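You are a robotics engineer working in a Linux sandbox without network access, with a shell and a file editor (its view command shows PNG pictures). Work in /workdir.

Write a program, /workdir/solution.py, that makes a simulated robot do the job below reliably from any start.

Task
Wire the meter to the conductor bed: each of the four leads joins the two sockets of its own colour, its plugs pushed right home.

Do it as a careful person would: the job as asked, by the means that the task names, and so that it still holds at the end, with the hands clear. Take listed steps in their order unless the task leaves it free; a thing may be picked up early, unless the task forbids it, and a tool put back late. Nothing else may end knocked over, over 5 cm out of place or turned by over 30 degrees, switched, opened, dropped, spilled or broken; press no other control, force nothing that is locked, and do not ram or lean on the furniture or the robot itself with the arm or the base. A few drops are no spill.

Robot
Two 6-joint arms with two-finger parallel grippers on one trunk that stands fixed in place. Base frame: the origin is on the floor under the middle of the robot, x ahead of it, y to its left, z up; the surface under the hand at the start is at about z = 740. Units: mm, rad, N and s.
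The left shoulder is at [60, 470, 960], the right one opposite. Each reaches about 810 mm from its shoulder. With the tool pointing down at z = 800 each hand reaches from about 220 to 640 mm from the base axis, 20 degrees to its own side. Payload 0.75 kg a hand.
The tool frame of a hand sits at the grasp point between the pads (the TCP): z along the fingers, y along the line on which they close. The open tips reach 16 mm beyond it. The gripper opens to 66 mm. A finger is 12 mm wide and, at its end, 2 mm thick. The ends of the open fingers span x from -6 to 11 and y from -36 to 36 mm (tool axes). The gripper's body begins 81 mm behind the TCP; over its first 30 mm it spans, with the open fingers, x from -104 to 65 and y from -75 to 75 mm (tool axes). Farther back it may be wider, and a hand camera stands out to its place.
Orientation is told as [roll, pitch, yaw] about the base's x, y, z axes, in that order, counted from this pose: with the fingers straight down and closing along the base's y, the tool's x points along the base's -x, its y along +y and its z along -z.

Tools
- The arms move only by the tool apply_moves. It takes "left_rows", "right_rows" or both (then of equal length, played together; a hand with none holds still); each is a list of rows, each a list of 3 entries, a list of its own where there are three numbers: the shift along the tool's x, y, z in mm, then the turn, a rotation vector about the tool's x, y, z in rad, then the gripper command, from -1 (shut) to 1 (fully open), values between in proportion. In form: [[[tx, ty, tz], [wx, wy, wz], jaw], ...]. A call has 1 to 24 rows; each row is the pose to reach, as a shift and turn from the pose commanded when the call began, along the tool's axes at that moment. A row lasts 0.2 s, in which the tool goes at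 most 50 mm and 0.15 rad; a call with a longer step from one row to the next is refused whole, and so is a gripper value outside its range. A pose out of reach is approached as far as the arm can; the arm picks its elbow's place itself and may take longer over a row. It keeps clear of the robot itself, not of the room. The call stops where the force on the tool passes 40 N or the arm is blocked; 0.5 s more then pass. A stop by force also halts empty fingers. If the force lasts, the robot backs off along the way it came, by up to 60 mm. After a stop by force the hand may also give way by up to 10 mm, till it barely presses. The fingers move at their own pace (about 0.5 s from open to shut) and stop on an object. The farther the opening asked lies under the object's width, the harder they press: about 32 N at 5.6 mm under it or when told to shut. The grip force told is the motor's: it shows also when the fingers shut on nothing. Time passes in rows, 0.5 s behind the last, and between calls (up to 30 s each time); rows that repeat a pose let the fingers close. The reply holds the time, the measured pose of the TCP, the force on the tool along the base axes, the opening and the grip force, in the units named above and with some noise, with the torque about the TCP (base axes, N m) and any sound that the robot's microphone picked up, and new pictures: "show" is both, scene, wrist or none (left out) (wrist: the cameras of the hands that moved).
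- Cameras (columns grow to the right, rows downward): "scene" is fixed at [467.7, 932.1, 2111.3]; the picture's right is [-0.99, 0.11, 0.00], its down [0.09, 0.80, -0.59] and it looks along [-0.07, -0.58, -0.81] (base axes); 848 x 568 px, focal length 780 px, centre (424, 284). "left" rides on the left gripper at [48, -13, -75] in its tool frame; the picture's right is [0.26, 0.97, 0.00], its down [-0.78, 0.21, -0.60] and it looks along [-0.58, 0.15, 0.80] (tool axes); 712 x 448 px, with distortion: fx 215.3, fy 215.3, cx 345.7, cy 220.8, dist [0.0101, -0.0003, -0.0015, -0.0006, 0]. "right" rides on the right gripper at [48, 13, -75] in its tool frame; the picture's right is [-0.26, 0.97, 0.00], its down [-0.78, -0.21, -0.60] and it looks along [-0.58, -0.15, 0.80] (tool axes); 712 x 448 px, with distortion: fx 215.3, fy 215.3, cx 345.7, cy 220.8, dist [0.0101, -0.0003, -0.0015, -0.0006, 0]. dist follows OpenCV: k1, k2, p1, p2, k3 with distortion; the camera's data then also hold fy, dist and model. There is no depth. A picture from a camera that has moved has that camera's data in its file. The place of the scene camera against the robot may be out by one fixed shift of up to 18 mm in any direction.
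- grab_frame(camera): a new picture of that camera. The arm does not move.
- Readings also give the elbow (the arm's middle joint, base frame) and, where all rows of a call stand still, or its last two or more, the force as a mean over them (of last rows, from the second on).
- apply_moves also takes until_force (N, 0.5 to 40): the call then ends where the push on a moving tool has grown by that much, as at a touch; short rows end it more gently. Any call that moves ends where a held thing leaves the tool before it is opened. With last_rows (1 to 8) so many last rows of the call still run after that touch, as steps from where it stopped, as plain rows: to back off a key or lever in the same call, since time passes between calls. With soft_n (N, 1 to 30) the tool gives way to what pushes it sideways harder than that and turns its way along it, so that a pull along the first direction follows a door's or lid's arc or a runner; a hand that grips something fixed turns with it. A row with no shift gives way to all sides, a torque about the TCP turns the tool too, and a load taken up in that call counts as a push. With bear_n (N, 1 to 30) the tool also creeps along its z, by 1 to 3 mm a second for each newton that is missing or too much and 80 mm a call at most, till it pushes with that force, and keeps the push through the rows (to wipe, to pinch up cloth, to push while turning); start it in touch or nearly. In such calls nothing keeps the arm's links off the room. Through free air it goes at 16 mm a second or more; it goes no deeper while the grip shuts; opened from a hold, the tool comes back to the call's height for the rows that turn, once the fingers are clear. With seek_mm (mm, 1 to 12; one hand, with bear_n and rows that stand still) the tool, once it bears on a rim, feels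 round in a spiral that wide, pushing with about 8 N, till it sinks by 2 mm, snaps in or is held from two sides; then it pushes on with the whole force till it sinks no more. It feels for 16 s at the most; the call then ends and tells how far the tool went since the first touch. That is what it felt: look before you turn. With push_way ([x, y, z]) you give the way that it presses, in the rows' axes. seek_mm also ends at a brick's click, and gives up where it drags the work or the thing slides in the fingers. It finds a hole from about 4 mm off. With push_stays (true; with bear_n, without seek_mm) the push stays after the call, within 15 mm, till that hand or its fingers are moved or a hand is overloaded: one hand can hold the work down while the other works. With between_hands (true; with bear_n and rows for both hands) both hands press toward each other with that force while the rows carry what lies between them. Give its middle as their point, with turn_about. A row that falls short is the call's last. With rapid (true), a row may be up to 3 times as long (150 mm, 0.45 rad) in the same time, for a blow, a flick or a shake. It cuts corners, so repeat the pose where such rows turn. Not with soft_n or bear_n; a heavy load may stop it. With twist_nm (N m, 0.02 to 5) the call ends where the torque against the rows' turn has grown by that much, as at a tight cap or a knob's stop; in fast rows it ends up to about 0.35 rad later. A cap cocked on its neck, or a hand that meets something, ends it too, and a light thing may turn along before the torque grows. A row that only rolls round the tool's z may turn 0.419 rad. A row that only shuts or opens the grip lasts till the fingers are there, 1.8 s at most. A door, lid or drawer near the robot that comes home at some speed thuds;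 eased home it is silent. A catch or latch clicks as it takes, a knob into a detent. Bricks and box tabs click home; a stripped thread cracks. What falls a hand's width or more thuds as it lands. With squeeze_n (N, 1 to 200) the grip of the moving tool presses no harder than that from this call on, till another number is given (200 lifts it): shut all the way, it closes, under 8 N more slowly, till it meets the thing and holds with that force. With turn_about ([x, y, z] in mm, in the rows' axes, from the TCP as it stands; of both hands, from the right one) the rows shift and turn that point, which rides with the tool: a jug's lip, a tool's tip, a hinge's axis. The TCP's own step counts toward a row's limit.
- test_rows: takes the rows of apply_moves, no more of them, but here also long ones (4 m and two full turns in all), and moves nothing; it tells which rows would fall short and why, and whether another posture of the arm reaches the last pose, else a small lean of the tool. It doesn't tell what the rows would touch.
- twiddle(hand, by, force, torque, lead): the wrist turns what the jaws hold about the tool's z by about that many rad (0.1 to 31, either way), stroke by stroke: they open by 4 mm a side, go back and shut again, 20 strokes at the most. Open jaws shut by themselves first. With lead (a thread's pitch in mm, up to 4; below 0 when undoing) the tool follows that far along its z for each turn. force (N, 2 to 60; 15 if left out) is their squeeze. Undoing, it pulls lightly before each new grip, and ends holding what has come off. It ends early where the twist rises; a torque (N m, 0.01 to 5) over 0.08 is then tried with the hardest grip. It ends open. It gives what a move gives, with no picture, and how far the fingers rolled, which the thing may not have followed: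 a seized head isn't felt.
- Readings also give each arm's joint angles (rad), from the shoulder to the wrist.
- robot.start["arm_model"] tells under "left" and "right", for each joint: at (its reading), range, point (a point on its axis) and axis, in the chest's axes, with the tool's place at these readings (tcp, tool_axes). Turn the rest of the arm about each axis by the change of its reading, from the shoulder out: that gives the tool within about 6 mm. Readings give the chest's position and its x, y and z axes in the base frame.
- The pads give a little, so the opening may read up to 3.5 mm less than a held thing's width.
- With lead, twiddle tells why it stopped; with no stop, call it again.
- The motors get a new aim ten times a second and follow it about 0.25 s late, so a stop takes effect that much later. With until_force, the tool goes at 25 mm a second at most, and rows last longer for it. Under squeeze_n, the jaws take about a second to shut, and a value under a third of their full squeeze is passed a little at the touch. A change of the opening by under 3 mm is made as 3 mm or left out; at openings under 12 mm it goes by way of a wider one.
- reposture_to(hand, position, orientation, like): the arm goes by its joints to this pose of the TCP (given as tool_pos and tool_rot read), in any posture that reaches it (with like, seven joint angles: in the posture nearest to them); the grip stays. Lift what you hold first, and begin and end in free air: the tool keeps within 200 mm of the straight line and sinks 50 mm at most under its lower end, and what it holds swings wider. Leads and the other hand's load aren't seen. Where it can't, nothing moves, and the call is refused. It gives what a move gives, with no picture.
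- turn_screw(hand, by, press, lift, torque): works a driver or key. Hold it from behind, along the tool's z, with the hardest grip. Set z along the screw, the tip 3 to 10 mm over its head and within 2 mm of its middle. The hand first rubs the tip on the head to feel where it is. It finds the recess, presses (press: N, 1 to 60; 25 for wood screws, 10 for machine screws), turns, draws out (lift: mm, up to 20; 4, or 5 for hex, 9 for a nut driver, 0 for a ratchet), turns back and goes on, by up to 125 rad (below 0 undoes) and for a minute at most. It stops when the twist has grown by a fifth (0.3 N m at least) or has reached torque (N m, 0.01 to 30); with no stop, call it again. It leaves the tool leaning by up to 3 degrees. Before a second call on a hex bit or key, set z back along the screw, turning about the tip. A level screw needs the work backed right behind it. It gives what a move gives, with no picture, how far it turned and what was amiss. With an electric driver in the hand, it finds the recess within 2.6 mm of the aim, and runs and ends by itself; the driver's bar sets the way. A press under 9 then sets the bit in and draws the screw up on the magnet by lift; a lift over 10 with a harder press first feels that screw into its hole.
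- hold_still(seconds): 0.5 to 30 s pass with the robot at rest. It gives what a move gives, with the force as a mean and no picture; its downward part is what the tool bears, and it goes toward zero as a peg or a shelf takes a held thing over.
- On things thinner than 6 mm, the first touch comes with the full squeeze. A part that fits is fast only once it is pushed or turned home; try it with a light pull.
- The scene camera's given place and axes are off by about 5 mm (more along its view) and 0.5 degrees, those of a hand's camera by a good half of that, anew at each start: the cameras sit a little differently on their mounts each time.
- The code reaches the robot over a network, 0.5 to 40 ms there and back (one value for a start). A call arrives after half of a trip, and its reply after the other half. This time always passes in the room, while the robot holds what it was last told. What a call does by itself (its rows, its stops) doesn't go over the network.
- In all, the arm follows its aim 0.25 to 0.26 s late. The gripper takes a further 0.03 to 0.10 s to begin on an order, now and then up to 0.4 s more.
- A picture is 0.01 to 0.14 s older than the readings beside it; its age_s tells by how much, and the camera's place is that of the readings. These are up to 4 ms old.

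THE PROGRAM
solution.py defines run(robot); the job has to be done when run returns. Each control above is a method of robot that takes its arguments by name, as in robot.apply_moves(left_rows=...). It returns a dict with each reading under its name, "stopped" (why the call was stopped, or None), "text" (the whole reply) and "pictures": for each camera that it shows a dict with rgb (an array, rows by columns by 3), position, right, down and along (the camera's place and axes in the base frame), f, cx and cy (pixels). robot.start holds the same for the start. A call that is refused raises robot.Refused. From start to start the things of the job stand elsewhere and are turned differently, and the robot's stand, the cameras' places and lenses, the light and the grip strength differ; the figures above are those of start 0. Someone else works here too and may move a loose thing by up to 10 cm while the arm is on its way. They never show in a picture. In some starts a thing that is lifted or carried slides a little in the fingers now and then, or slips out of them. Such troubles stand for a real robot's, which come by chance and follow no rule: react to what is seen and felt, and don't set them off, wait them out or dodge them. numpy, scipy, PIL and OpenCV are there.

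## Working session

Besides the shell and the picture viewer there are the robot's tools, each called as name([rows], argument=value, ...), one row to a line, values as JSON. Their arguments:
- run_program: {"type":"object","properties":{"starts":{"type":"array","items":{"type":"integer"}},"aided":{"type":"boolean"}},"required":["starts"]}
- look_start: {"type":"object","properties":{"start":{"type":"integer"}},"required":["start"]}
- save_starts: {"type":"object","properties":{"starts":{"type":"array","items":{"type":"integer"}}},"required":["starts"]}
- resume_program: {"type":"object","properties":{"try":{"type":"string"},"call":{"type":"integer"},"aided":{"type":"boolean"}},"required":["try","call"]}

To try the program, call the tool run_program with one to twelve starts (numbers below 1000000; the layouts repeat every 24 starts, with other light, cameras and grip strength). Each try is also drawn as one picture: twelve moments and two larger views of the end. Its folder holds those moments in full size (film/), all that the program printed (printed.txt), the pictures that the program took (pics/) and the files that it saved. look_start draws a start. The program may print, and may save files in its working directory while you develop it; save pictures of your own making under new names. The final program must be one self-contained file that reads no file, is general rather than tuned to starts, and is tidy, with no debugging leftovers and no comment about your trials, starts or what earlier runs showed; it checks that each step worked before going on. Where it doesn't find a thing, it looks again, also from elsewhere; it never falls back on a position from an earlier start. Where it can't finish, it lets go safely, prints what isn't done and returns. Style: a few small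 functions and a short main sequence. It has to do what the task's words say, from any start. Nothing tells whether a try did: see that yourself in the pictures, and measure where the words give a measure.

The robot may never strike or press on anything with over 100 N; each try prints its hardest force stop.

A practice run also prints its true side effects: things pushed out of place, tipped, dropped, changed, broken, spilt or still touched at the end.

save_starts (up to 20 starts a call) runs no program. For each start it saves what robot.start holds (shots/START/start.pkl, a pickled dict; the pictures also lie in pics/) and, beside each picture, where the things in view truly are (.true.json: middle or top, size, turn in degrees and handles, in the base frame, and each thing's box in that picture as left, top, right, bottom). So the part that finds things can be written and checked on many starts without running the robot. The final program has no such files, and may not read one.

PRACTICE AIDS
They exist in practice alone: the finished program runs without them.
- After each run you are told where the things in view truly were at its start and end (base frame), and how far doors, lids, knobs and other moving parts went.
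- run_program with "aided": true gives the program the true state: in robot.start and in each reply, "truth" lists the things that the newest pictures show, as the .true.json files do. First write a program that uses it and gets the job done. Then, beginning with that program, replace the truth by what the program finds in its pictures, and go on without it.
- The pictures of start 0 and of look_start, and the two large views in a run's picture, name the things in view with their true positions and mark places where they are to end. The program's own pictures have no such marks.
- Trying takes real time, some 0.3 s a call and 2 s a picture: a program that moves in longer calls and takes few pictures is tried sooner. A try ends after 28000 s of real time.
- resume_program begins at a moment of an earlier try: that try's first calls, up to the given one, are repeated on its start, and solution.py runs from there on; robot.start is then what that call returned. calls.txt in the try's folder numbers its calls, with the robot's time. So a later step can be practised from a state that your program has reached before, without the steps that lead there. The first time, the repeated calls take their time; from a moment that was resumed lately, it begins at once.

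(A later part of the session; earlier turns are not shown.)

```bash
cd /workdir; sed -n 1,480p dev/main.py
```

```text
"""Wire the meter to the conductor bed: every lead joins the two sockets of its own colour.

Sockets and plugs are found with the hand cameras by fitting their outlines. A plug is taken from the
table, lined up with its socket as seen between the fingers, eased in, pressed home and checked.
"""
from contextlib import contextmanager, suppress
from dataclasses import dataclass

import cv2
import numpy as np
from scipy import ndimage
from scipy.optimize import least_squares
from scipy.spatial.transform import Rotation

COLOURS = ("blue", "black", "red", "yellow")
UP = np.array([0.0, 0.0, 1.0])
DOWN = np.diag([-1.0, 1.0, -1.0])
TABLE = 740.0
PLATE_X, PLATE_Z = 180.0, 830.0  # front and top of the robot's own base plate
CASE_HEIGHT, LOOP_HEIGHT = 105.0, 130.0  # how high the meter and the loops of the cords may stand

# Plug: pin length, and radius against the distance behind its shoulder. Socket: the coloured ring's radii.
PIN, BARREL = 16.0, 6.2
PROFILE = ([0.0, 29.0, 32.0, 43.0], [BARREL, BARREL, 4.1, 2.6])
RING_OUTER, RING_INNER = 11.1, 5.05
CORD, HANG = 2.0, 530.0  # a cord's radius, and how far a lead hangs down from the hand

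# One finger in tool axes, y counted from its pad: corners of its hull, and the edges that its camera sees.
FINGER = np.array([(-1.5, 0, 16), (7.5, 0, 16), (7.5, 2, 16), (-17.7, 4.8, -24), (17, 18, -24), (-30, 7.5, -48),
                   (27, 5.5, -46), (25, 26, -46), (-30, 36, -60), (20, 26, -66), (-30, 7, -80)])
FINGER_EDGES = np.array([[(-17.7, 4.8, -24), (-1.5, 0, 16)], [(0, 0, 16), (6, 0, 16)],
                         [(7.4, 4.3, 16), (11.1, 13.8, -4)]])
PALM = np.array([(-35, 75, -81), (35, 75, -81), (-104, 30, -81), (65, 30, -81)])

# The grip: the fingers lean towards the pin, so that their knuckles stay clear of the socket's panel.
LEAN = np.radians(22)
GRIP = np.array([0.9, 0.0, 11.8])
BEHIND, TIGHT = 17.0, 4.0  # how far behind its shoulder a plug is gripped, and the least room that the hand needs
THICK, AJAR, OPEN, WIDE = 12.6, 17.0, 26.0, 66.0  # openings; from the first on, more than a plug is in the grip

# The six moving joints: their places in the readings, their friction (rad) and their give (rad per N mm).
JOINTS = [0, 1, 3, 4, 5, 6]
FRICTION = np.array([2.0, 15.0, 8.0, 3.0, 4.5, 4.0]) / 1000
GIVE = 1 / np.array([80e3, 280e3, 350e3, 90e3, 110e3, 100e3])
SWING = 9200.0  # the most torque asked of the first joint; with more the arm counts as blocked
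import pickle  #DBG
np.set_printoptions(precision=2, suppress=True, linewidth=220)  #DBG
LIMIT = 1800  #DBG
FORCE = False  #DBG
DBG = dict(file=None, n=0, arm=None)  #DBG
def log(*a):  #DBG
    DBG["file"] = DBG["file"] or open("log.txt", "w")  #DBG
    print(f"{DBG['arm'].reply['time']:.0f}" if DBG["arm"] else "", *a, file=DBG["file"], flush=True)  #DBG
def truth(arm, colour, near):  #DBG
    t = [(t["centre"], t["tilt"], t.get("yaw")) for t in arm.reply.get("truth", []) if t["name"].startswith(colour) and "plug" in t["name"]]  #DBG
    return min(t, key=lambda t: np.linalg.norm(t[0] - near)) if t else ""  #DBG


class Setback(Exception):
    """A step did not work out."""


class Hemmed(Setback):
    """The plug that comes with this lies where it cannot be gripped cleanly."""


@dataclass(eq=False)
class Thing:
    """A plug (at its shoulder, way of its pin) or a socket (at its mouth, way into it)."""
    colour: str
    at: np.ndarray
    way: np.ndarray
    score: float = 1.0  # how well its picture matches
    crowded: float = 0.0
    gap: float = None  # of a socket: how far its plug seems to stand out; None while it is empty
    snapped: bool = False
    home: bool = False


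# ---------------------------------------------------------------- geometry

def unit(v):
    return v / np.linalg.norm(v, axis=-1, keepdims=True)


def turn(v):
    return Rotation.from_rotvec(v).as_matrix()


def turn_of(R):
    return Rotation.from_matrix(R).as_rotvec()


def heading(yaw, pitch=0.0):
    return np.array([np.cos(yaw) * np.cos(pitch), np.sin(yaw) * np.cos(pitch), np.sin(pitch)])


def angles(way):
    return np.arctan2(way[1], way[0]), np.arcsin(way[2])


def lattice(*ranges):
    return np.stack(np.meshgrid(*ranges, indexing="ij"), -1).reshape(-1, len(ranges)).astype(float)


def around(size, step):
    return np.arange(-(size // step), size // step + 1) * step


def hand_axes(yaw, lean=0.0, roll=0.0):
    """Tool axes for a level pin of this yaw: the fingers lean towards the pin and are rolled about it."""
    return Rotation.from_euler("yxz", [-lean, roll, yaw]).as_matrix() @ DOWN


def pin_way(lean):
    return np.array([-np.cos(lean), 0.0, np.sin(lean)])


def both_sides(points):
    return np.r_[points, points * [1, -1, 1]]


def lookup(image, uv):
    return ndimage.map_coordinates(image, [uv[..., 1], uv[..., 0]], float, order=1)


# ---------------------------------------------------------------- pictures

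class View:
    """A hand camera's picture with its place, its colours and the part that the fingers leave free."""

    def __init__(self, picture, p, R, width, offset, skew):
        self.p, self.R, self.width = p, R, width
        self.eye = p + (picture["position"] - p) @ skew - R @ offset
        self.axes = Rotation.from_matrix([picture[k] for k in ("right", "down", "along")]).as_matrix() @ skew
        self.focal = np.array([picture["f"], picture.get("fy", picture["f"])])
        self.centre = np.array([picture["cx"], picture["cy"]])
        self.dist = picture.get("dist", np.zeros(5))
        self.rgb = np.asarray(picture["rgb"])
        free = np.ones(self.rgb.shape[:2], np.uint8)
        for finger in np.split(both_sides(FINGER + [0, width / 2, 0]), 2):
            cv2.fillConvexPoly(free, cv2.convexHull(self.project(p + finger @ R.T).round().astype(np.int32)), 0)
        self.free = cv2.erode(free, np.ones((5, 5)), borderValue=0)
        self.white = self.table_colour()
        self.mask = {colour: np.int8((200 * mask - 100) * self.free) for colour, mask in self.masks().items()}
        self.lasts = []  #DBG

    def table_colour(self):
        uv = self.project(lattice(np.arange(230, 500, 4), around(500, 4), [TABLE]))
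        uv = uv[lookup(self.free, uv) > 0.5].astype(int)
        seen = self.rgb[uv[:, 1], uv[:, 0]] if len(uv) > 20 else self.rgb[self.free > 0]
        return np.median(seen[seen.sum(1) >= 0.75 * np.percentile(seen.sum(1), 95)], 0) + 1e-3

    def tones(self):
        """Red, green and blue against the table's colour."""
        return np.array([self.rgb[..., k] / white for k, white in enumerate(self.white)], np.float32)

    def tint(self, colour):
        """An image that is high where the colour is."""
        red, green, blue = self.tones()
        if colour == "black":
            return -np.minimum(np.max([red, green, 0.7 * blue], 0), 0.7)
        return {"blue": blue - 1.3 * red, "red": red - green, "yellow": green - blue}[colour]

    def masks(self):
        red, green, blue = tones = self.tones()
        scale = 0.35 * np.maximum(tones.max(0), 0.3)
        masks = {colour: np.clip(self.tint(colour) / scale - 0.65, 0, 1) for colour in COLOURS if colour != "black"}
        light = np.max([red, green, 0.7 * blue], 0)
        shade = light / cv2.morphologyEx(light + 0.01, cv2.MORPH_CLOSE, np.ones((55, 55)))
        return masks | {"black": np.clip((0.68 - shade) / 0.25, 0, 1) * (1 - np.max(list(masks.values()), 0))}

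    def project(self, points):
        ahead = (points - self.eye) @ self.axes.T
        x, y = np.moveaxis(np.clip(ahead[..., :2] / np.maximum(ahead[..., 2:], 1e-3), -4, 4), -1, 0)
        r = np.minimum(x * x + y * y, 9)
        k1, k2, p1, p2, k3 = self.dist
        gain = 1 + r * (k1 + r * (k2 + r * k3))
        return np.stack([x * gain + 2 * p1 * x * y + p2 * (r + 2 * x * x),
                         y * gain + 2 * p2 * x * y + p1 * (r + 2 * y * y)], -1) * self.focal + self.centre

    def shows(self, colour, points):
        """Per point: 0.5 where the colour shows, -0.5 where it does not, 0 where the point is hidden."""
        return lookup(self.mask[colour], self.project(points)) / 200

    def match(self, colour, inside, outside):
        return self.shows(colour, inside).mean(-1) - self.shows(colour, outside).mean(-1)


def find_edges(image, uv, along, reach):
    """Where the image falls most steeply across an outline: the places, the normals and the steepness."""
    normal = along[:, ::-1] * [-1, 1]
    steps = around(reach + 3, 0.25)
    line = uv[:, None] + steps[:, None] * normal[:, None]
    cut = sum(lookup(image, line + k * along[:, None]) for k in (-1, 0, 1)) / 3
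    fall = -4 * ndimage.gaussian_filter1d(cut, 3, axis=1, order=1)
    best = np.argmax(fall[:, 12:-12], 1) + 12
    before, peak, after = (fall[np.arange(len(uv)), best + k] for k in (-1, 0, 1))
    shift = steps[best] + 0.125 * np.clip((before - after) / np.minimum(before - 2 * peak + after, -1e-6), -2, 2)
    return uv + shift[:, None] * normal, normal, peak


def fit(view, image, outline, start, spread, reaches, prior=None, masked=True):
    """Adjust the parameters of an outline to the picture; gives them and the share of the outline that fits."""
    x = np.array(start, float)
    prior = x.copy() if prior is None else prior
    for reach in reaches:
        points, ways = outline(x)
        uv = view.project(points)
        along = unit(view.project(points + 0.1 * ways) - uv + 1e-9)
        found, normal, steep = find_edges(image, uv, along, reach)
        seen = (np.minimum(lookup(view.free, found), lookup(view.free, uv)) > 0.9) | (not masked)
        if seen.sum() < 8:
            return x, 0.0
        used = seen & (steep > max(0.015, 0.25 * np.percentile(steep[seen], 80)))

        def misses(x):
            return ((view.project(outline(x)[0]) - found) * normal).sum(1)[used]

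        def residuals(x):
            miss = misses(x)
            return np.r_[miss / (1 + (5 * miss / reach) ** 2) ** 0.25, 0.4 * (x - prior) / spread]

        x = least_squares(residuals, x, x_scale=spread, max_nfev=12).x
    view.lasts.append((view.project(outline(x)[0]), found, used, 0))  #DBG
    return x, (abs(misses(x)) < 0.8).sum() / max(seen.sum(), 0.5 * len(seen))


def finger_outline(view, offset):
    first, last = FINGER_EDGES[:, 0], FINGER_EDGES[:, 1]
    points = np.linspace(first, last, 11)[1:-1].reshape(-1, 3) + [0, view.width / 2, 0]
    ways = np.tile(unit(last - first), (9, 1))
    return view.p + (both_sides(points) + offset) @ view.R.T, np.r_[-ways, ways * [1, -1, 1]] @ view.R.T


def plug_outline(eye, at, way):
    """Points and directions of a plug's silhouette: the rim of its shoulder, then its sides from there on."""
    side = unit(np.cross(way, eye - at))
    front = np.cross(side, way)
    ahead = (eye - at) @ way
    arc = np.radians(np.linspace(-50, 50, 9))[:, None]
    rim = at + BARREL * (np.sin(arc) * side - np.sign(ahead) * np.cos(arc) * front)
    rim_ways = np.sin(arc) * front + np.sign(ahead) * np.cos(arc) * side
    back = np.repeat(np.r_[np.linspace(2.5, 27.5, 12), 29.8, 31, np.linspace(34, 41, 5)], 2)[:, None]
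    sign = np.resize([-1, 1], back.shape)
    radius = np.interp(back, *PROFILE)
    slope = (radius - np.interp(back + 0.1, *PROFILE)) / 0.1
    cos = np.clip((radius + slope * (ahead + back)) / ((eye - at) @ front), -0.95, 0.95)
    out = cos * front + sign * np.sqrt(1 - cos ** 2) * side
    return np.r_[rim, at - back * way + radius * out], np.r_[rim_ways, sign * (way + slope * out)]


def circle(at, way, radius, degrees):
    side = unit(np.cross(UP, way))
    arc = np.radians(degrees)[:, None]
    out = np.cos(arc) * side + np.sin(arc) * np.cross(way, side)
    return at + radius * out, np.cross(out, way)


def ring_outline(at, way, swell):
    outer, outer_ways = circle(at, way, RING_OUTER + swell, np.arange(0, 360, 10))
    inner, inner_ways = circle(at, way, RING_INNER - swell, np.arange(0, 360, 20))
    return np.r_[outer, inner], np.r_[outer_ways, -inner_ways]


def plug_marks(view, at, way, marks):
    """Points given as (ahead of the shoulder, beside the axis), for many poses of a plug at once."""
    way = np.broadcast_to(way, at.shape)
    return at[:, None] + np.asarray(marks) @ np.stack([way, unit(np.cross(way, view.eye - at))], 1)


def plug_match(view, colour, at, way):
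    inside = np.r_[lattice((-3, -10, -17, -24), (-4, 0, 4)), lattice((-33, -38, -43, -48), [0])]
    outside = np.r_[lattice((-3, -13, -23), (-10, 10)), lattice((-37, -44), (-7, 7)), lattice((9, 14, 20), (-4, 4))]
    return view.match(colour, plug_marks(view, at, way, inside), plug_marks(view, at, way, outside))


def overlaid(view, plug, height=0):
    """The share of a plug's barrel, or of the air above it, that shows the colour of another lead."""
    barrel = plug_marks(view, plug.at[None] + height * UP, plug.way, lattice(np.arange(-28, 0, 2), (-3, 0, 3)))
    return sum((view.shows(colour, barrel) > 0.1).mean() for colour in COLOURS if colour != plug.colour)


def crowding(view, plug, radius=BARREL):
    """How much is in the way of a grip: up to 0.5 for things beside the plug, up to 1 more for a cord across it."""
    sides = np.arange(radius + 5, 18, 3)
    beside = plug_marks(view, plug.at[None], plug.way, lattice(around(12, 2) - BEHIND, np.r_[-sides, sides]))
    taken = sum((view.shows(colour, beside) > 0.1).mean() for colour in COLOURS)
    return min(0.5, 2.5 * (taken + overlaid(view, plug, 15))) + min(1, 8 * overlaid(view, plug))


def fit_lying(view, colour, middle, way):
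    """Fit a plug whose barrel lies about here; gives it with a merit that also counts a cord at the right end."""
    tint = view.tint(colour)
    if colour == "black":
        tint = -0.35 * np.log(0.02 - tint)  # sets the plug off against its own shadow
    x, quality = fit(view, tint, lambda x: plug_outline(view.eye, x[:3], heading(*x[3:])),
                     [*middle + 15 * way, *angles(way)], [15, 15, 15, 0.5, 0.05], (6, 4, 2, 2))
    plug = Thing(colour, x[:3], heading(*x[3:]), score=quality)
    ends = [plug.at + np.outer(np.arange(*span), plug.way) for span in ((-54, -34, 3), (5, 28, 3))]
    return quality + 0.4 * view.match(colour, *ends), plug


def lying_plugs(view, colour, spots):
    """The plugs of a colour that lie on the table at any of the spots."""
    spots = spots[view.shows(colour, spots[:, None] + lattice((-2.5, 2.5), (-2.5, 2.5), [0])).mean(1) > 0.2]
    ways = [heading(yaw) for yaw in np.arange(0, 2 * np.pi, np.pi / 16)]
    scores = np.array([plug_match(view, colour, spots + 15 * way, way) for way in ways])
    rays, plugs = unit(spots - view.eye), []
    while len(spots) and scores.max() > 0.65:
        w, k = np.unravel_index(scores.argmax(), scores.shape)
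        offsets, distance = spots - spots[k], np.linalg.norm(spots[k] - view.eye)
        same = (abs(offsets @ ways[w]) < 25) & (abs(offsets @ np.cross(UP, ways[w])) < 8)
        fits = []
        for nearer in (0, 18, -15) if distance < 200 else [0]:
            if all(merit < 1.05 for merit, _ in fits):
                fits += [fit_lying(view, colour, spots[j] - nearer * rays[j], ways[i])
                         for i, j in ((w, k), (w - 16, np.argmax(same * scores[w - 16])))]
        merit, plug = max(fits, key=lambda found: found[0])
        if merit > 0.7 and plug.score > 0.5 and abs(plug.at[2] - spots[k, 2]) < 8 + 0.12 * distance:
            plug.dbg = np.array([plug.score, scores.max(), crowding(view, plug), merit])  #DBG
            plug.score, plug.crowded = min(merit / 1.3, scores.max()), crowding(view, plug)
            plugs.append(plug)
            axis = plug.at - np.outer(np.arange(0, 50, 4), plug.way) - view.eye
            same |= (np.linalg.norm(np.cross(rays[:, None], axis), axis=2) < 7).any(1) & (merit > 0.9)
        scores[:, same] = 0
    return plugs


def cord_pieces(view, colour, spots):
    """Straight pieces of a cord at any of the spots, each as the plug that would be gripped in the same way."""
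    spots = spots - (BARREL - CORD) * UP
    spots = spots[view.shows(colour, spots) > 0]
    ways = [heading(yaw) for yaw in np.arange(0, np.pi, np.pi / 24)]
    lines = [lattice(around(15, 3), sides) for sides in ((-0.7, 0.7), (-7, -4.5), (4.5, 7))]
    shown = np.array([[view.shows(colour, plug_marks(view, spots, way, line)).mean(1) for way in ways]
                      for line in lines])
    scores, pieces = shown[0] - shown[1:].max(0), []
    while len(spots) and scores.max() > 0.52:
        w, k = np.unravel_index(scores.argmax(), scores.shape)
        for way in (ways[w], -ways[w]):
            pieces.append(Thing(colour, spots[k] + BEHIND * way + (BARREL - CORD) * UP, way))
            pieces[-1].crowded = crowding(view, pieces[-1], CORD)
            pieces[-1].dbg = np.array([scores.max(), pieces[-1].crowded])  #DBG
        scores[:, np.linalg.norm(spots - spots[k], axis=1) < 10] = 0
    return pieces


def find_rings(view, colour, spots, way, doubt=0.1):
    """The empty sockets of a colour at any of the spots, the clearest first."""
    marks = [circle(0, way, radius, np.arange(0, 360, step))[0] for radius, step in ((8, 30), (14.5, 30), (3.5, 90))]
    spots = spots[view.shows(colour, spots[:, None] + marks[0][::3]).max(1) > 0]
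    scores = view.match(colour, spots[:, None] + marks[0], spots[:, None] + np.vstack(marks[1:]))
    while len(spots) and scores.max() > 0.35:
        best = spots[scores.argmax()]
        x, quality = fit(view, view.tint(colour), lambda x: ring_outline(x[:3], heading(*x[3:5]), x[5]),
                         [*best, *angles(way), 0], [15, 15, 15, doubt, doubt, 0.3], (4, 3, 2))
        view.ring = np.array([quality, scores.max(), x[5]])  #DBG
        if quality > 0.7:
            yield Thing(colour, x[:3], heading(*x[3:5]), score=quality)
        scores[np.linalg.norm(np.cross(spots - best, unit(best - view.eye)), axis=1) < 15] = 0


def held_plug(view, colour):
    """The plug between the fingers in tool axes, or None."""
    def pose(x):
        way = pin_way(LEAN + x[3]) + [0, x[4], 0]
        return GRIP + x[0] * way + [0, x[1], -x[2]], way

    def seen_pose(x):
        at, way = pose(x)
        return view.p + view.R @ at, view.R @ way

    starts = lattice(np.arange(2, 32, 2), [0], np.arange(-4, 9, 2), np.radians(around(45, 5)), [0])
    at, way = np.array([seen_pose(x) for x in starts]).transpose(1, 0, 2)
    scores = plug_match(view, colour, at, way)
    if scores.max() < 0.45:
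        return None
    usual = np.array([BEHIND, 0, 0, 0, 0])
    fits = [fit(view, view.tint(colour), lambda x: plug_outline(view.eye, *seen_pose(x)), start,
                [8, 1, 2, 0.15, 0.03], (5, 3, 2, 2), usual) for start in (usual, starts[scores.argmax()])]
    x, quality = max(fits, key=lambda found: found[1] - 0.3 * abs(found[0][3]))
    view.held = np.r_[x, quality, scores.max()]  #DBG
    return Thing(colour, *pose(x)) if quality > 0.5 else None


def seated_plug(view, socket):
    """A socket as it shows with its plug in it, or None. A cord across its ring may be pinched, so adds to the gap."""
    def outline(x):
        way = heading(*x[3:5])
        points, ways = plug_outline(view.eye, x[:3], way)
        arc, arc_ways = circle(x[:3] + x[5] * way, way, RING_OUTER, np.arange(-10, 191, 10))
        return np.r_[points[19:], arc], np.r_[ways[19:], arc_ways]

    spots = socket.at + lattice(np.arange(-16, 9, 2), around(16, 2), around(16, 4))
    scores = plug_match(view, socket.colour, spots, socket.way)
    if scores.max() < 0.5:
        return None
    x = spots[scores.argmax()]
    for _ in range(2):
        x, quality = max((fit(view, view.tint(socket.colour), outline, [*x[:3], *angles(socket.way), gap],
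                              [15, 15, 15, 0.03, 0.02, 5], (6, 4, 2, 2)) for gap in (0, 7)), key=lambda found: found[1])
    view.seated = np.r_[x, quality, scores.max()]  #DBG
    mouth = x[:3] + x[5] * heading(*x[3:5])
    if quality < 0.75 or not -4 < x[5] < PIN or np.linalg.norm(mouth - socket.at) > 22:
        return None
    ring = view.shows(socket.colour, circle(mouth, heading(*x[3:5]), 8, np.arange(0, 360, 10))[0])
    view.seated = np.r_[view.seated, (ring < 0).mean()]  #DBG
    return Thing(socket.colour, mouth, heading(x[3]), gap=x[5] + 3 * ((ring < 0).mean() > 0.05))


# ---------------------------------------------------------------- arms

class Arm:
    """One arm. Its joints sag and stick, so each is aimed beyond the angle at which it is to stop."""

    def __init__(self, robot, side):
        self.robot, self.side, self.sign = robot, side, 1 if side == "left" else -1
        model, chest = robot.start["arm_model"][side], np.array(robot.start["chest position"])
        self.zero, self.range, self.axes = (np.array(model[key])[JOINTS] for key in ("at", "range", "axis"))
        self.axes = unit(self.axes)
        self.points = np.array(model["point"])[JOINTS] + chest
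        self.tcp = np.array(model["tcp"]) + chest
        self.tool = Rotation.from_matrix(np.transpose(model["tool_axes"])).as_matrix()
        self.offset, self.skew = np.zeros(3), np.eye(3)  # how the camera's place and the hand's axes are misread
        self.snapped, self.tugs = False, []
        self.note(robot.start)
        self.aim = self.q - 0.6 * self.lag(self.q)
        self.jaw, self.gentle, self.busy, self.other = WIDE, False, False, None

    def note(self, reply):
        self.reply = reply
        self.snapped |= "snap" in str(reply.get("heard"))
        self.p = np.array(reply[self.side + "_tool_pos"], float)
        R = Rotation.from_euler("xyz", reply[self.side + "_tool_rot"]).as_matrix() @ DOWN
        self.q = self.solve(self.p, R, np.array(reply[self.side + "_joint angles"])[JOINTS])[0]
        self.R, self.width = self.skew.T @ R, reply[self.side + "_width"]
        DBG["arm"] = self  #DBG
        if reply is not self.robot.start:  #DBG
            open("pics.txt", "a").write(f"{reply['time']} " * len(reply["pictures"]))  #DBG
            open("truth.txt", "a").write(repr((reply["time"], self.side, self.p.tolist(), [(t["name"][:3], t["centre"], t.get("corners")) for t in reply.get("truth", [])])) + "\n")  #DBG

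    def pose(self, q):
        """Place, axes and Jacobian of the tool."""
        R, shift, axes, points = np.eye(3), np.zeros(3), [], []
        for step, axis, point in zip(turn(self.axes * (q - self.zero)[:, None]), self.axes, self.points):
            axes.append(R @ axis)
            points.append(R @ point + shift)
            shift, R = R @ (point - step @ point) + shift, R @ step
        p = R @ self.tcp + shift
        return p, R @ self.tool, np.c_[np.cross(axes, p - np.array(points)), 200 * np.array(axes)].T

    def solve(self, p, R, q):
        for _ in range(25):
            at, axes, J = self.pose(q)
            miss = np.r_[p - at, 200 * turn_of(R @ axes.T)]
            if np.linalg.norm(miss) < 0.01:
                break
            step = np.linalg.solve(J.T @ J + np.eye(6), J.T @ miss)
            q = np.clip(q + step * min(1, 0.3 / abs(step).max()), *self.range.T)
        return q, np.linalg.norm(miss) < 1

    def route(self, q, p, R, step, swing):
        """Joint angles on the way to a pose: turning the way round that the wrist allows, and hopping over cords."""
        ends = []
        for at, axes in (self.pose(q)[:2], (p, R)):
            lean, roll, yaw = Rotation.from_matrix(axes @ DOWN).as_euler("yxz")
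            ends.append(np.r_[at, (yaw + np.pi + self.sign * 0.8) % (2 * np.pi) - np.pi - self.sign * 0.8, -lean, roll])
        change = ends[1] - ends[0]
        count = int(max(np.linalg.norm(change[:3]) / step, np.linalg.norm(change[3:]) / swing)) + 1
        poses, route = np.linspace(*ends, count + 1), []
        gone = np.linalg.norm(poses[:, :2] - ends[0][:2], axis=1)
        if gone[-1] > 80:
            hop = np.minimum(ends[0][2] + gone, ends[1][2] + gone[::-1])
            poses[:, 2] = np.maximum(poses[:, 2], np.minimum(hop, TABLE + LOOP_HEIGHT))
        for pose in poses[1:]:
            q, reached = self.solve(pose[:3], hand_axes(*pose[3:]), q)
            route.append(q)
        return route if reached else None
```

```bash
cd /workdir; sed -n 480,930p dev/main.py
```

```text
    def ease(self, p, R):
        """How freely the arm moves at a pose: 0 out of reach, 55 at best."""
        route = self.route(self.zero, p, self.skew @ R, 150, 0.6)
        if route is None or abs(route[-1][:, None] - self.range).min() < 0.08:
            return 0.0
        return min(55.0, np.linalg.svd(self.pose(route[-1])[2], compute_uv=False)[-1])

    def lag(self, q, way=0.0):
        stretch = np.linalg.norm((self.pose(q)[0] - self.points[0])[:2])
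        return np.array([0, 0.027 + 5e-5 * (stretch - 450), 0, 0, 0, 0]) - way * FRICTION

    def send(self, aims, show="none", **options):
        """Play joint aims as rows, with the other arm out of the way; tells whether they ran to their end."""
        if self.other.busy:
            self.other.park()
        self.busy, fine = True, [self.aim]
        for aim in aims:
            (p0, R0, _), (p, R, _) = self.pose(fine[-1]), self.pose(aim)
            size = max(np.linalg.norm(p - p0) / 40, 8 * np.linalg.norm(turn_of(R0.T @ R)),
                       4 * abs(aim - fine[-1]).max())
            fine += list(np.linspace(fine[-1], aim, int(size) + 2)[1:])
        for first in range(1, len(fine), 24):
            p0, R0, _ = self.pose(self.aim)
            batch = fine[first:first + 24]
            rows = [[(R0.T @ (p - p0)).tolist(), turn_of(R0.T @ R).tolist(), self.jaw / 33 - 1]
                    for p, R, _ in map(self.pose, batch)]
            last = first + 24 >= len(fine)
            try:
                self.note(self.robot.apply_moves(**{self.side + "_rows": rows}, **options,
                                                 show=show if last else "none"))
            except self.robot.Refused as refusal:
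                raise Setback("the move was refused") from refusal
            self.aim = batch[-1]
            if self.reply["stopped"]:
                log("STOP", self.reply["stopped"], self.p)  #DBG
                self.aim = self.q - self.lag(self.q)
                return False
        return True

    def go(self, p, R, step=24, show="none"):
        route = self.route(self.q, p, self.skew @ R, step, 0.1)
        if route is None:
            raise Setback("the place is out of reach")
        rest, aim, way, aims = self.q, self.aim, np.zeros(6), []
        for q in route:
            moves = (abs(q - rest) > 0.0012) | ((q - rest) * way > 0)
            way, rest = np.where(moves, np.sign(q - rest), way), np.where(moves, q, rest)
            aim = np.where(moves, q - self.lag(q, way), aim)
            aims.append(aim)
        if not self.send(aims + [aim], show):
            raise Setback("the move was stopped")
        self.aim = aim + 0.6 * np.clip(self.q - rest, -0.02, 0.02)

    def strain(self, way, force, wiggle, level, share):
        """Joint aims that make the tool push at this level, with a share of the friction of shoulder and elbow."""
        J, side = self.pose(self.q)[2], np.cross(UP, way)
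        phase = np.linspace(0, 2 * np.pi, 13 if wiggle else 1)[:, None]
        loads = force * way + wiggle * (0.5 * np.sin(2 * phase) * side - np.sin(phase) * UP)
        torques = loads @ J[:3, :1]
        loads -= side * (torques - np.clip(torques, -SWING, SWING)) / (side @ J[:3, 0])
        slide = np.clip(2000 * np.linalg.solve(J, np.r_[way, 0, 0, 0]), -1, 1) * [1, share, share, 1, 1, 1]
        sink = np.linalg.solve(J, np.r_[1.3 * np.clip(level - self.p[2], -3, 3) * UP, 0, 0, 0])
        aims = self.q + sink - self.lag(self.q, slide) + GIVE * (loads @ J[:3])
        aims[:, -1:] += 0.006 * wiggle * np.sin(2 * phase)
        return aims

    def press(self, way, force, level, wiggle=0.0):
        """Push with a force, wiggling if asked. Friction counts towards the force stop, so less is tried after one."""
        for share in (1, 0.5, 0):
            aims = self.strain(way, force, wiggle, level, share)
            self.dbg = share, (self.p[2] - level).round(1)  #DBG
            if self.send([*np.linspace(self.aim, aims[0], 4)[1:], *aims, aims[-1]]) or self.snapped:
                return

    def relax(self):
        self.send([self.q - self.lag(self.q)] * 2)

    def grip(self, jaw, gentle=False):
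        """Move the fingers. A gentle grip lets a cord slip through that is caught somewhere."""
        options = {} if gentle == self.gentle else {"squeeze_n": 10 if gentle else 200}
        self.jaw, self.gentle = jaw, gentle
        if not self.send([self.aim] * 3, **options):
            self.send([self.aim] * 3)

    def holds(self):
        return self.jaw == 0 and self.width > 8

    def view(self):
        width = self.width + 1.4 * self.holds()
        return View(self.reply["pictures"][self.side], self.p, self.R, width, self.offset, self.skew)

    def trim(self, ring, way):
        """Learn how the hand's axes are misread from a ring that is known to face this way; gives its place."""
        slant = turn(np.cross(way, ring.way))
        self.skew, self.R = self.skew @ slant, slant.T @ self.R
        return self.p + (ring.at - self.p) @ slant

    def look(self, p, R, step=24):
        self.go(p, R, step, "wrist")
        return self.view()

    def overlook(self, p, R):
        """A view from high up. The fingers shut to clear it, but only there, where no cord can be between them."""
        if self.jaw:
            self.go(p, R)
            self.jaw = 0
            self.send([self.aim] * 3, "wrist")
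            return self.view()
        return self.look(p, R)

    def park(self):
        if self.p[2] < TABLE + LOOP_HEIGHT:
            self.go(np.r_[np.clip(self.p[0] - 20, 260, 440), self.p[1], TABLE + LOOP_HEIGHT + 10], self.R)
        self.go(np.array([320, 340 * self.sign, TABLE + 220]), hand_axes(0, LEAN))
        self.busy = False

    def find_fingers(self):
        """Learn how the camera sits on its mount from where the open fingers show."""
        view = self.view()
        fits = [fit(view, view.tint("black"), lambda x: finger_outline(view, x), start, [10, 10, 10],
                    (20, 12, 6, 3, 2), np.zeros(3), masked=False) for start in ([0, 0, 0], [-5, 0, 6], [5, 0, -6])]
        self.offset = max(fits, key=lambda found: found[1])[0]


# ---------------------------------------------------------------- planning

def nearest(things, at):
    return min(things, key=lambda thing: np.linalg.norm(thing.at - at))


def unfinished(sockets):
    return sorted({socket.colour for socket in sockets if socket.gap is None})


def stands_out(socket):
    return socket.gap is not None and not socket.home


def started(plug, sockets):
    """The socket that holds the other plug of the same lead, or None."""
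    return next((socket for socket in sockets if socket.colour == plug.colour and socket.gap is not None), None)


def before_panels(p, sockets, room):
    """The place nearest to p that leaves this room in front of the panels."""
    socket = nearest(sockets, p)
    p = p - max(0, room - (socket.at - p) @ socket.way) * socket.way
    return np.r_[max(p[0], PLATE_X + 65), p[1:]]


def roomy(arm, p, R, sockets, room):
    """A pose near a wanted one that keeps off the panels and is within the arm's reach."""
    p = before_panels(p, sockets, room)
    places = np.linspace(p, [340, 250 * arm.sign, p[2]], 16)
    return next((place for place in places if arm.ease(place, R) > 8), p), R


def clearance(p, R, sockets):
    """The least room between the open hand and the panels, the plugs in them and the robot's plate."""
    corners = np.r_[FINGER + [0, OPEN / 2, 0], PALM]
    points = p + both_sides(np.r_[corners, (corners + corners[2]) / 2]) @ R.T
    rooms = [np.maximum(points[:, 0] - PLATE_X, points[:, 2] - PLATE_Z)]
    panel = nearest(sockets, p)
    rooms.append(np.maximum((panel.at - points) @ panel.way, points[:, 2] - TABLE - CASE_HEIGHT))
    for socket in sockets:
        if socket.gap is not None:
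            for back in (10, 30, 50):
                rooms.append(np.linalg.norm(points - socket.at + back * socket.way, axis=1) - 12)
    return np.min(rooms)


def grip_pose(plug, lean, roll):
    """The tool pose in which the fingertips are just on the table on both sides of a lying plug."""
    R = hand_axes(angles(plug.way)[0], lean, roll)
    depth = (BARREL - (BARREL + 2) * abs(np.sin(roll))) / np.cos(roll)
    lowest = FINGER[1] if lean > 0 else FINGER[0]
    hold = np.array([FINGER[1, 0] / 2 + FINGER[0, 0] / 2, 0, 16])
    upward = np.array([-np.sin(lean), 0, -np.cos(lean)])
    hold = hold + ((lowest - hold) @ upward + depth) * upward
    return plug.at - BEHIND * plug.way - R @ hold, R


def plan_grip(arm, plug, sockets, most_roll=30):
    """The cost, lean and roll of the best grip on a lying plug; the cost is endless where there is none."""
    options = []
    for lean, roll in lattice(np.degrees([LEAN]).tolist() + [8, -8], around(most_roll, 10)):
        pose = grip_pose(plug, *np.radians([lean, roll]))
        cost = abs(roll) + 2 * abs(np.degrees(LEAN) - lean) + 3 * max(0, 15 - clearance(*pose, sockets))
        options.append((cost, *np.radians([lean, roll])))
    best = (np.inf, LEAN, 0.0)
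    for cost, lean, roll in sorted(options):
        if cost < best[0]:
            ease = arm.ease(*grip_pose(plug, lean, roll))
            best = min(best, (cost + max(0, 35 - ease) if ease > 12 else np.inf, lean, roll))
    return best


def plan_roll(arm, at, way):
    """The roll with which the arm best holds a plug in a pose, and the ease of it."""
    options = []
    for roll in np.radians(around(30, 10)):
        R = hand_axes(angles(way)[0], LEAN, roll)
        options.append((arm.ease(at - R @ (GRIP + BEHIND * pin_way(LEAN)), R) - 35 * abs(roll), roll))
    return max(options)


def lever(arm, socket):
    """How far beside the shoulder the push on a socket passes; from far across the arm cannot push hard."""
    return abs(np.cross(socket.at - arm.points[0], socket.way)[2])


def margin(plug, sockets):
    """How far a plug lies from the table's edge or from the panels, where it would be hard to get."""
    return min(plug.at[0] - PLATE_X, nearest(sockets, plug.at).at[0] + 35 - plug.at[0])


def in_lane(plug, socket):
    """Whether a plug lies in front of a socket, where the cord from it comes down."""
    offset = socket.at - plug.at + BEHIND * plug.way
    return -20 < offset @ socket.way < 220 and abs(np.cross(offset, socket.way)[2]) < 38


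def urgency(plug, plugs, sockets):
    """How soon a plug should be taken. Of a loose lead, the end that is left lying swings away from the other."""
    least = min(margin(other, sockets) for other in plugs if other.colour == plug.colour)
    if started(plug, sockets):
        return 40 - 0.3 * least
    return -0.3 * least - 2 * min(60, margin(plug, sockets) - least)


def choose_socket(arm, plug, plugs, sockets):
    """The cost of the best socket that an arm can push a plug into, and the socket or None."""
    others = [other for other in plugs if other.colour != plug.colour or np.linalg.norm(other.at - plug.at) > 35]
    options = [(np.inf, None)]
    for socket in sockets:
        if socket.colour == plug.colour and socket.gap is None and lever(arm, socket) < 515:
            covered = {other.colour for other in others if in_lane(other, socket)}
            cost = 70 * len(covered) - 35 * (plug.colour in covered) + 0.05 * np.linalg.norm(socket.at - plug.at)
            if plan_roll(arm, socket.at, socket.way)[0] > 12:
                options.append((cost, socket))
    return min(options, key=lambda option: option[0])


def plan_job(arm, plug, plugs, sockets):
    """The costs of an arm's grip on a plug and of what follows, and the socket: None if it must change hands."""
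    grip, lean, roll = plan_grip(arm, plug, sockets)
    cost, socket = choose_socket(arm, plug, plugs, sockets)
    if grip == np.inf:
        return 100, 150 + lever(arm, Thing(plug.colour, plug.at, heading(0))), socket
    loose = not started(plug, sockets)
    if clearance(*grip_pose(plug, lean, roll), sockets) < TIGHT:
        return grip, 30 + 400 * loose, socket
    if socket is None:
        cost = 60 + 200 * loose + choose_socket(arm.other, plug, plugs, sockets)[0]
    return grip, cost, socket


def tried(plug, attempts):
    """The arms that have taken on a plug at this place in vain."""
    return [arm for arm, other in attempts if other.colour == plug.colour and np.linalg.norm(other.at - plug.at) < 40]


def choose_job(arms, plugs, sockets, attempts):
    """The arm, plug and socket to take on next, or None. A hard grip is not put off, as it gets no easier."""
    jobs = []
    for plug in (plug for plug in plugs if plug.colour in unfinished(sockets)):
        failed, options = tried(plug, attempts), []
        for arm in arms:
            grip, cost, socket = plan_job(arm, plug, plugs, sockets)
            cost += grip + 60 * failed.count(arm) + 0.1 * np.linalg.norm(plug.at[:2] - arm.points[0, :2])
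            options.append((cost, grip, arm, socket))
        cost, grip, arm, socket = min(options, key=lambda option: option[0])
        cost += 60 * (plug.crowded + len(failed)) + 100 * (1 - plug.score) - urgency(plug, plugs, sockets)
        if len(failed) < 4 and cost < np.inf:
            jobs.append((cost - 0.75 * grip, arm, plug, socket))
    log("  jobs", [(round(j[0]), j[1].side[0], j[2].colour, j[2].at[:2].round(), j[3] and round(j[3].at[1])) for j in sorted(jobs, key=lambda j: j[0])[:8]])  #DBG
    return min(jobs, key=lambda job: job[0])[1:] if jobs else None


def clear_spot(views, sockets, near, sides):
    """A place for a plug between the edge and the panels and between two values of y, clear of what the views show."""
    front = nearest(sockets, near).at[0] - 114
    places = lattice(np.arange(290, max(front, 300), 10), np.arange(min(sides), max(sides) + 1, 10), [TABLE + BARREL])
    patch = lattice(around(60, 4), around(48, 4), [0])
    weight = np.exp(-(patch[:, 0] / 40) ** 2 - (patch[:, 1] / 28) ** 2)
    taken = sum((view.shows(colour, places[:, None] + patch) > 0) @ weight for view in views for colour in COLOURS)
    return places[np.argmin(taken + 0.03 * np.linalg.norm(places - near, axis=1))]


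# ---------------------------------------------------------------- looking

def inspect(arm, socket, empty=False):
    """Look at a socket from close by: note where it is, and whether its plug is missing or stands well out."""
    R = hand_axes(angles(socket.way)[0], LEAN, plan_roll(arm, socket.at, socket.way)[1])
    arm.jaw = WIDE
    for side, height in ((0, 40), (12, 55), (-12, 30)):
        p = socket.at - 55 * socket.way + [0, side, height]
        view = arm.look(np.r_[p[:2], max(p[2], TABLE + 70)], R)
        filled = None if empty else seated_plug(view, socket)
        spots = socket.at + lattice(around(20, 20), around(36, 2), around(36, 2))
        ring = None if filled else next(find_rings(view, socket.colour, spots, socket.way), None)
        log("inspect", arm.side, socket.colour, socket.at, "seated", getattr(view, "seated", None), "ring", ring and (ring.at, ring.way, view.ring), truth(arm, socket.colour, socket.at) if socket.gap is not None else "")  #DBG
        if filled:
            socket.at, socket.gap = arm.trim(filled, socket.way), filled.gap
        elif ring and ring.score > (0.75 if socket.gap is None else 0.9):
            socket.at, socket.gap = arm.trim(ring, socket.way), None
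            socket.snapped = socket.home = False
        else:
            continue
        return True
    return False


def handiest(arms, socket):
    return min(arms, key=lambda arm: lever(arm, socket))


def spot_sockets(arm, p, sockets):
    """Look at the panels from a place, and add the sockets that are new and stand in line with the others."""
    view = arm.overlook(p, hand_axes(0, np.radians(40)))
    spots = lattice((450, 490, 530, 570), around(540, 2), np.arange(TABLE + 10, TABLE + 80, 2))
    rings = [ring for colour in COLOURS for ring in find_rings(view, colour, spots, heading(0))]
    log("rings", arm.side, [(r.colour, r.at.round()) for r in rings])  #DBG
    row = [thing.at for thing in sockets + rings if thing.colour != "black"]
    for ring in sorted(rings, key=lambda ring: -arm.sign * ring.at[1]) if len(row) > 1 else []:
        known = [socket.at for socket in sockets if socket.colour == ring.colour]
        new = len(known) < 2 and all(np.linalg.norm(at - ring.at) > 100 for at in known)
        in_line = (abs(ring.at - np.median(row, 0))[[0, 2]] < 30).all()
        socket = Thing(ring.colour, ring.at, heading(0))
        if new and in_line and lever(arm, socket) < 515 and inspect(arm, socket, empty=True):
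            sockets.append(socket)


def find_sockets(arms):
    """All sockets that can be found. They stand in one row, which tells the way into them."""
    sockets = []
    places = (370, 170, 160), (360, 330, 150), (360, 40, 140), (400, 240, 130), (320, 420, 150), (400, 100, 150)
    for x, y, z in places:
        for arm in arms:
            if len(sockets) < 2 * len(COLOURS):
                with suppress(Setback):
                    spot_sockets(arm, np.array([x, y * arm.sign, TABLE + z]), sockets)
    if len(sockets) > 4:
        x, y, _ = np.transpose([socket.at for socket in sockets])
        for socket in sockets:
            socket.way = heading(-np.arctan(np.polyfit(y, x, 1)[0]))
    log("sockets", [(s.colour, s.at.round()) for s in sockets], sockets[0].way)  #DBG
    return sockets


def survey(arm, sockets, wide=False):
    """Views of the arm's side of the table."""
    places = ((0, 320), (-130, 320), (-150, 20), (-20, 20), (-70, 180)) if wide else ((0, 120), (-125, 120))
    front = min(420, min(socket.at[0] for socket in sockets) - 70)
    views = []
    for x, y in places if unfinished(sockets) else []:
        with suppress(Setback):
            p = np.array([max(front + x, 270), y * arm.sign, TABLE + 200])
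            views.append(arm.overlook(p, hand_axes(0, np.radians(0 if x else 8))))
    return views


def loose_plugs(views, sockets):
    """The plugs that the views show lying on the table. One plug may come up several times."""
    spots = lattice(np.arange(PLATE_X, 580, 2), around(560, 2), [TABLE + BARREL])
    plugs = []
    for view in views:
        for plug in (plug for colour in unfinished(sockets) for plug in lying_plugs(view, colour, spots)):
            ray = unit(plug.at - view.eye)
            stuck = any(s.colour == plug.colour and s.gap is not None and plug.way @ s.way > 0.9 and
                        np.linalg.norm(np.cross(s.at - view.eye, ray)) < 40 for s in sockets)
            plug.at = view.eye + ray * (TABLE + BARREL - view.eye[2]) / ray[2]
            plug.way = heading(angles(plug.way)[0])
            if not stuck and plug.at[0] > PLATE_X and (margin(plug, sockets) > 75 or plug.score > 0.74):
                plugs.append(plug)
    log("survey", [(p.colour, p.at[:2].round(), round(np.degrees(angles(p.way)[0])), p.dbg) for p in plugs])  #DBG
    return plugs


def free_pieces(view, colour, sockets, middle, size):
    """The pieces of a cord near a place that lie on the open table."""
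    spots = np.r_[middle[:2], TABLE + BARREL] + lattice(around(size, 1.5), around(size, 1.5), [0])
    spots = spots[(spots[:, 0] > PLATE_X + 30) & (spots[:, 0] < nearest(sockets, middle).at[0] - 20)]
    return cord_pieces(view, colour, spots)


def hidden_plug(views, colour, sockets):
    """Where a plug that does not show is likely to be: beyond where its cord runs off the open table."""
    pieces = [piece for view in views for piece in free_pieces(view, colour, sockets, view.p, 200)]
    if not pieces:
        return None
    piece = min(pieces, key=lambda piece: margin(piece, sockets))
    log("hidden", colour, piece.at, piece.way, len(pieces))  #DBG
    return Thing(colour, piece.at + 70 * piece.way, piece.way, score=0.0)


def find_again(view, plug, span, find=lying_plugs):
    """The plug or piece of cord in a view that agrees best with one seen before, or None."""
    spots = plug.at - BEHIND * plug.way + lattice(around(span, 2), around(span, 2), [0])
    found = find(view, plug.colour, spots)
    log("  again", span, [(p.at, round(np.degrees(angles(p.way)[0])), p.dbg) for p in found[:4]], truth(DBG["arm"], plug.colour, plug.at))  #DBG
    costs = [np.linalg.norm(other.at - plug.at) - 10 * other.way @ plug.way - 30 * other.score for other in found]
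    return found[np.argmin(costs)] if found else None


# ---------------------------------------------------------------- handling

def hover_over(arm, plug, sockets):
    """Find a plug again from above it, also where it has been moved meanwhile."""
    def look(height, span):
        cost, lean, roll = plan_grip(arm, plug, sockets)
        p, R = grip_pose(plug, lean, roll)
        p, R = np.r_[p[:2] - 15 * plug.way[:2], TABLE + height], R if cost < np.inf else hand_axes(0, LEAN)
        return find_again(arm.look(*roomy(arm, p, R, sockets, 55)), plug, span)

    for _ in range(3):
        found = look(83, 60)
        if found and np.linalg.norm(found.at - plug.at) < 45 and found.way @ plug.way > 0.7:
            return found
        found = found or look(148, 130)
        if not found:
            raise Setback("the plug is not where it was seen")
        plug = Thing(plug.colour, np.r_[found.at[:2], TABLE + BARREL], found.way)
    raise Hemmed(plug)


def come_down(arm, thing, lean, roll, find):
    """Bring the open fingers to just above a lying thing, correcting by sight; gives the thing as last seen."""
    def look(height):
        p, R = grip_pose(thing, lean, roll)
        p = p - R @ [np.sin(lean), 0, np.cos(lean)] * (height + 13 * abs(roll))
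        found = find_again(arm.look(p, R, 12), thing, 24, find)
        return found if found and found.way @ thing.way > 0.5 else None

    for _ in range(3):
        found = look(20) or look(38) or look(56)
        if not found:
            raise Setback("the thing was lost from sight")
        settled, thing = np.linalg.norm(found.at - thing.at) < 8, found
        if settled:
            break
    return thing


def pinch(arm, p, R, gentle=False):
    """Lower the fingertips till they feel the table and shut them; a rolled hand does so in two steps."""
    rolled = abs(R[2, 1])
    depth = 2.5 - 12 * rolled
    for jaw in [AJAR, 0] if rolled > 0.25 else [0]:
        for depth in np.arange(depth, 11, 3):
```

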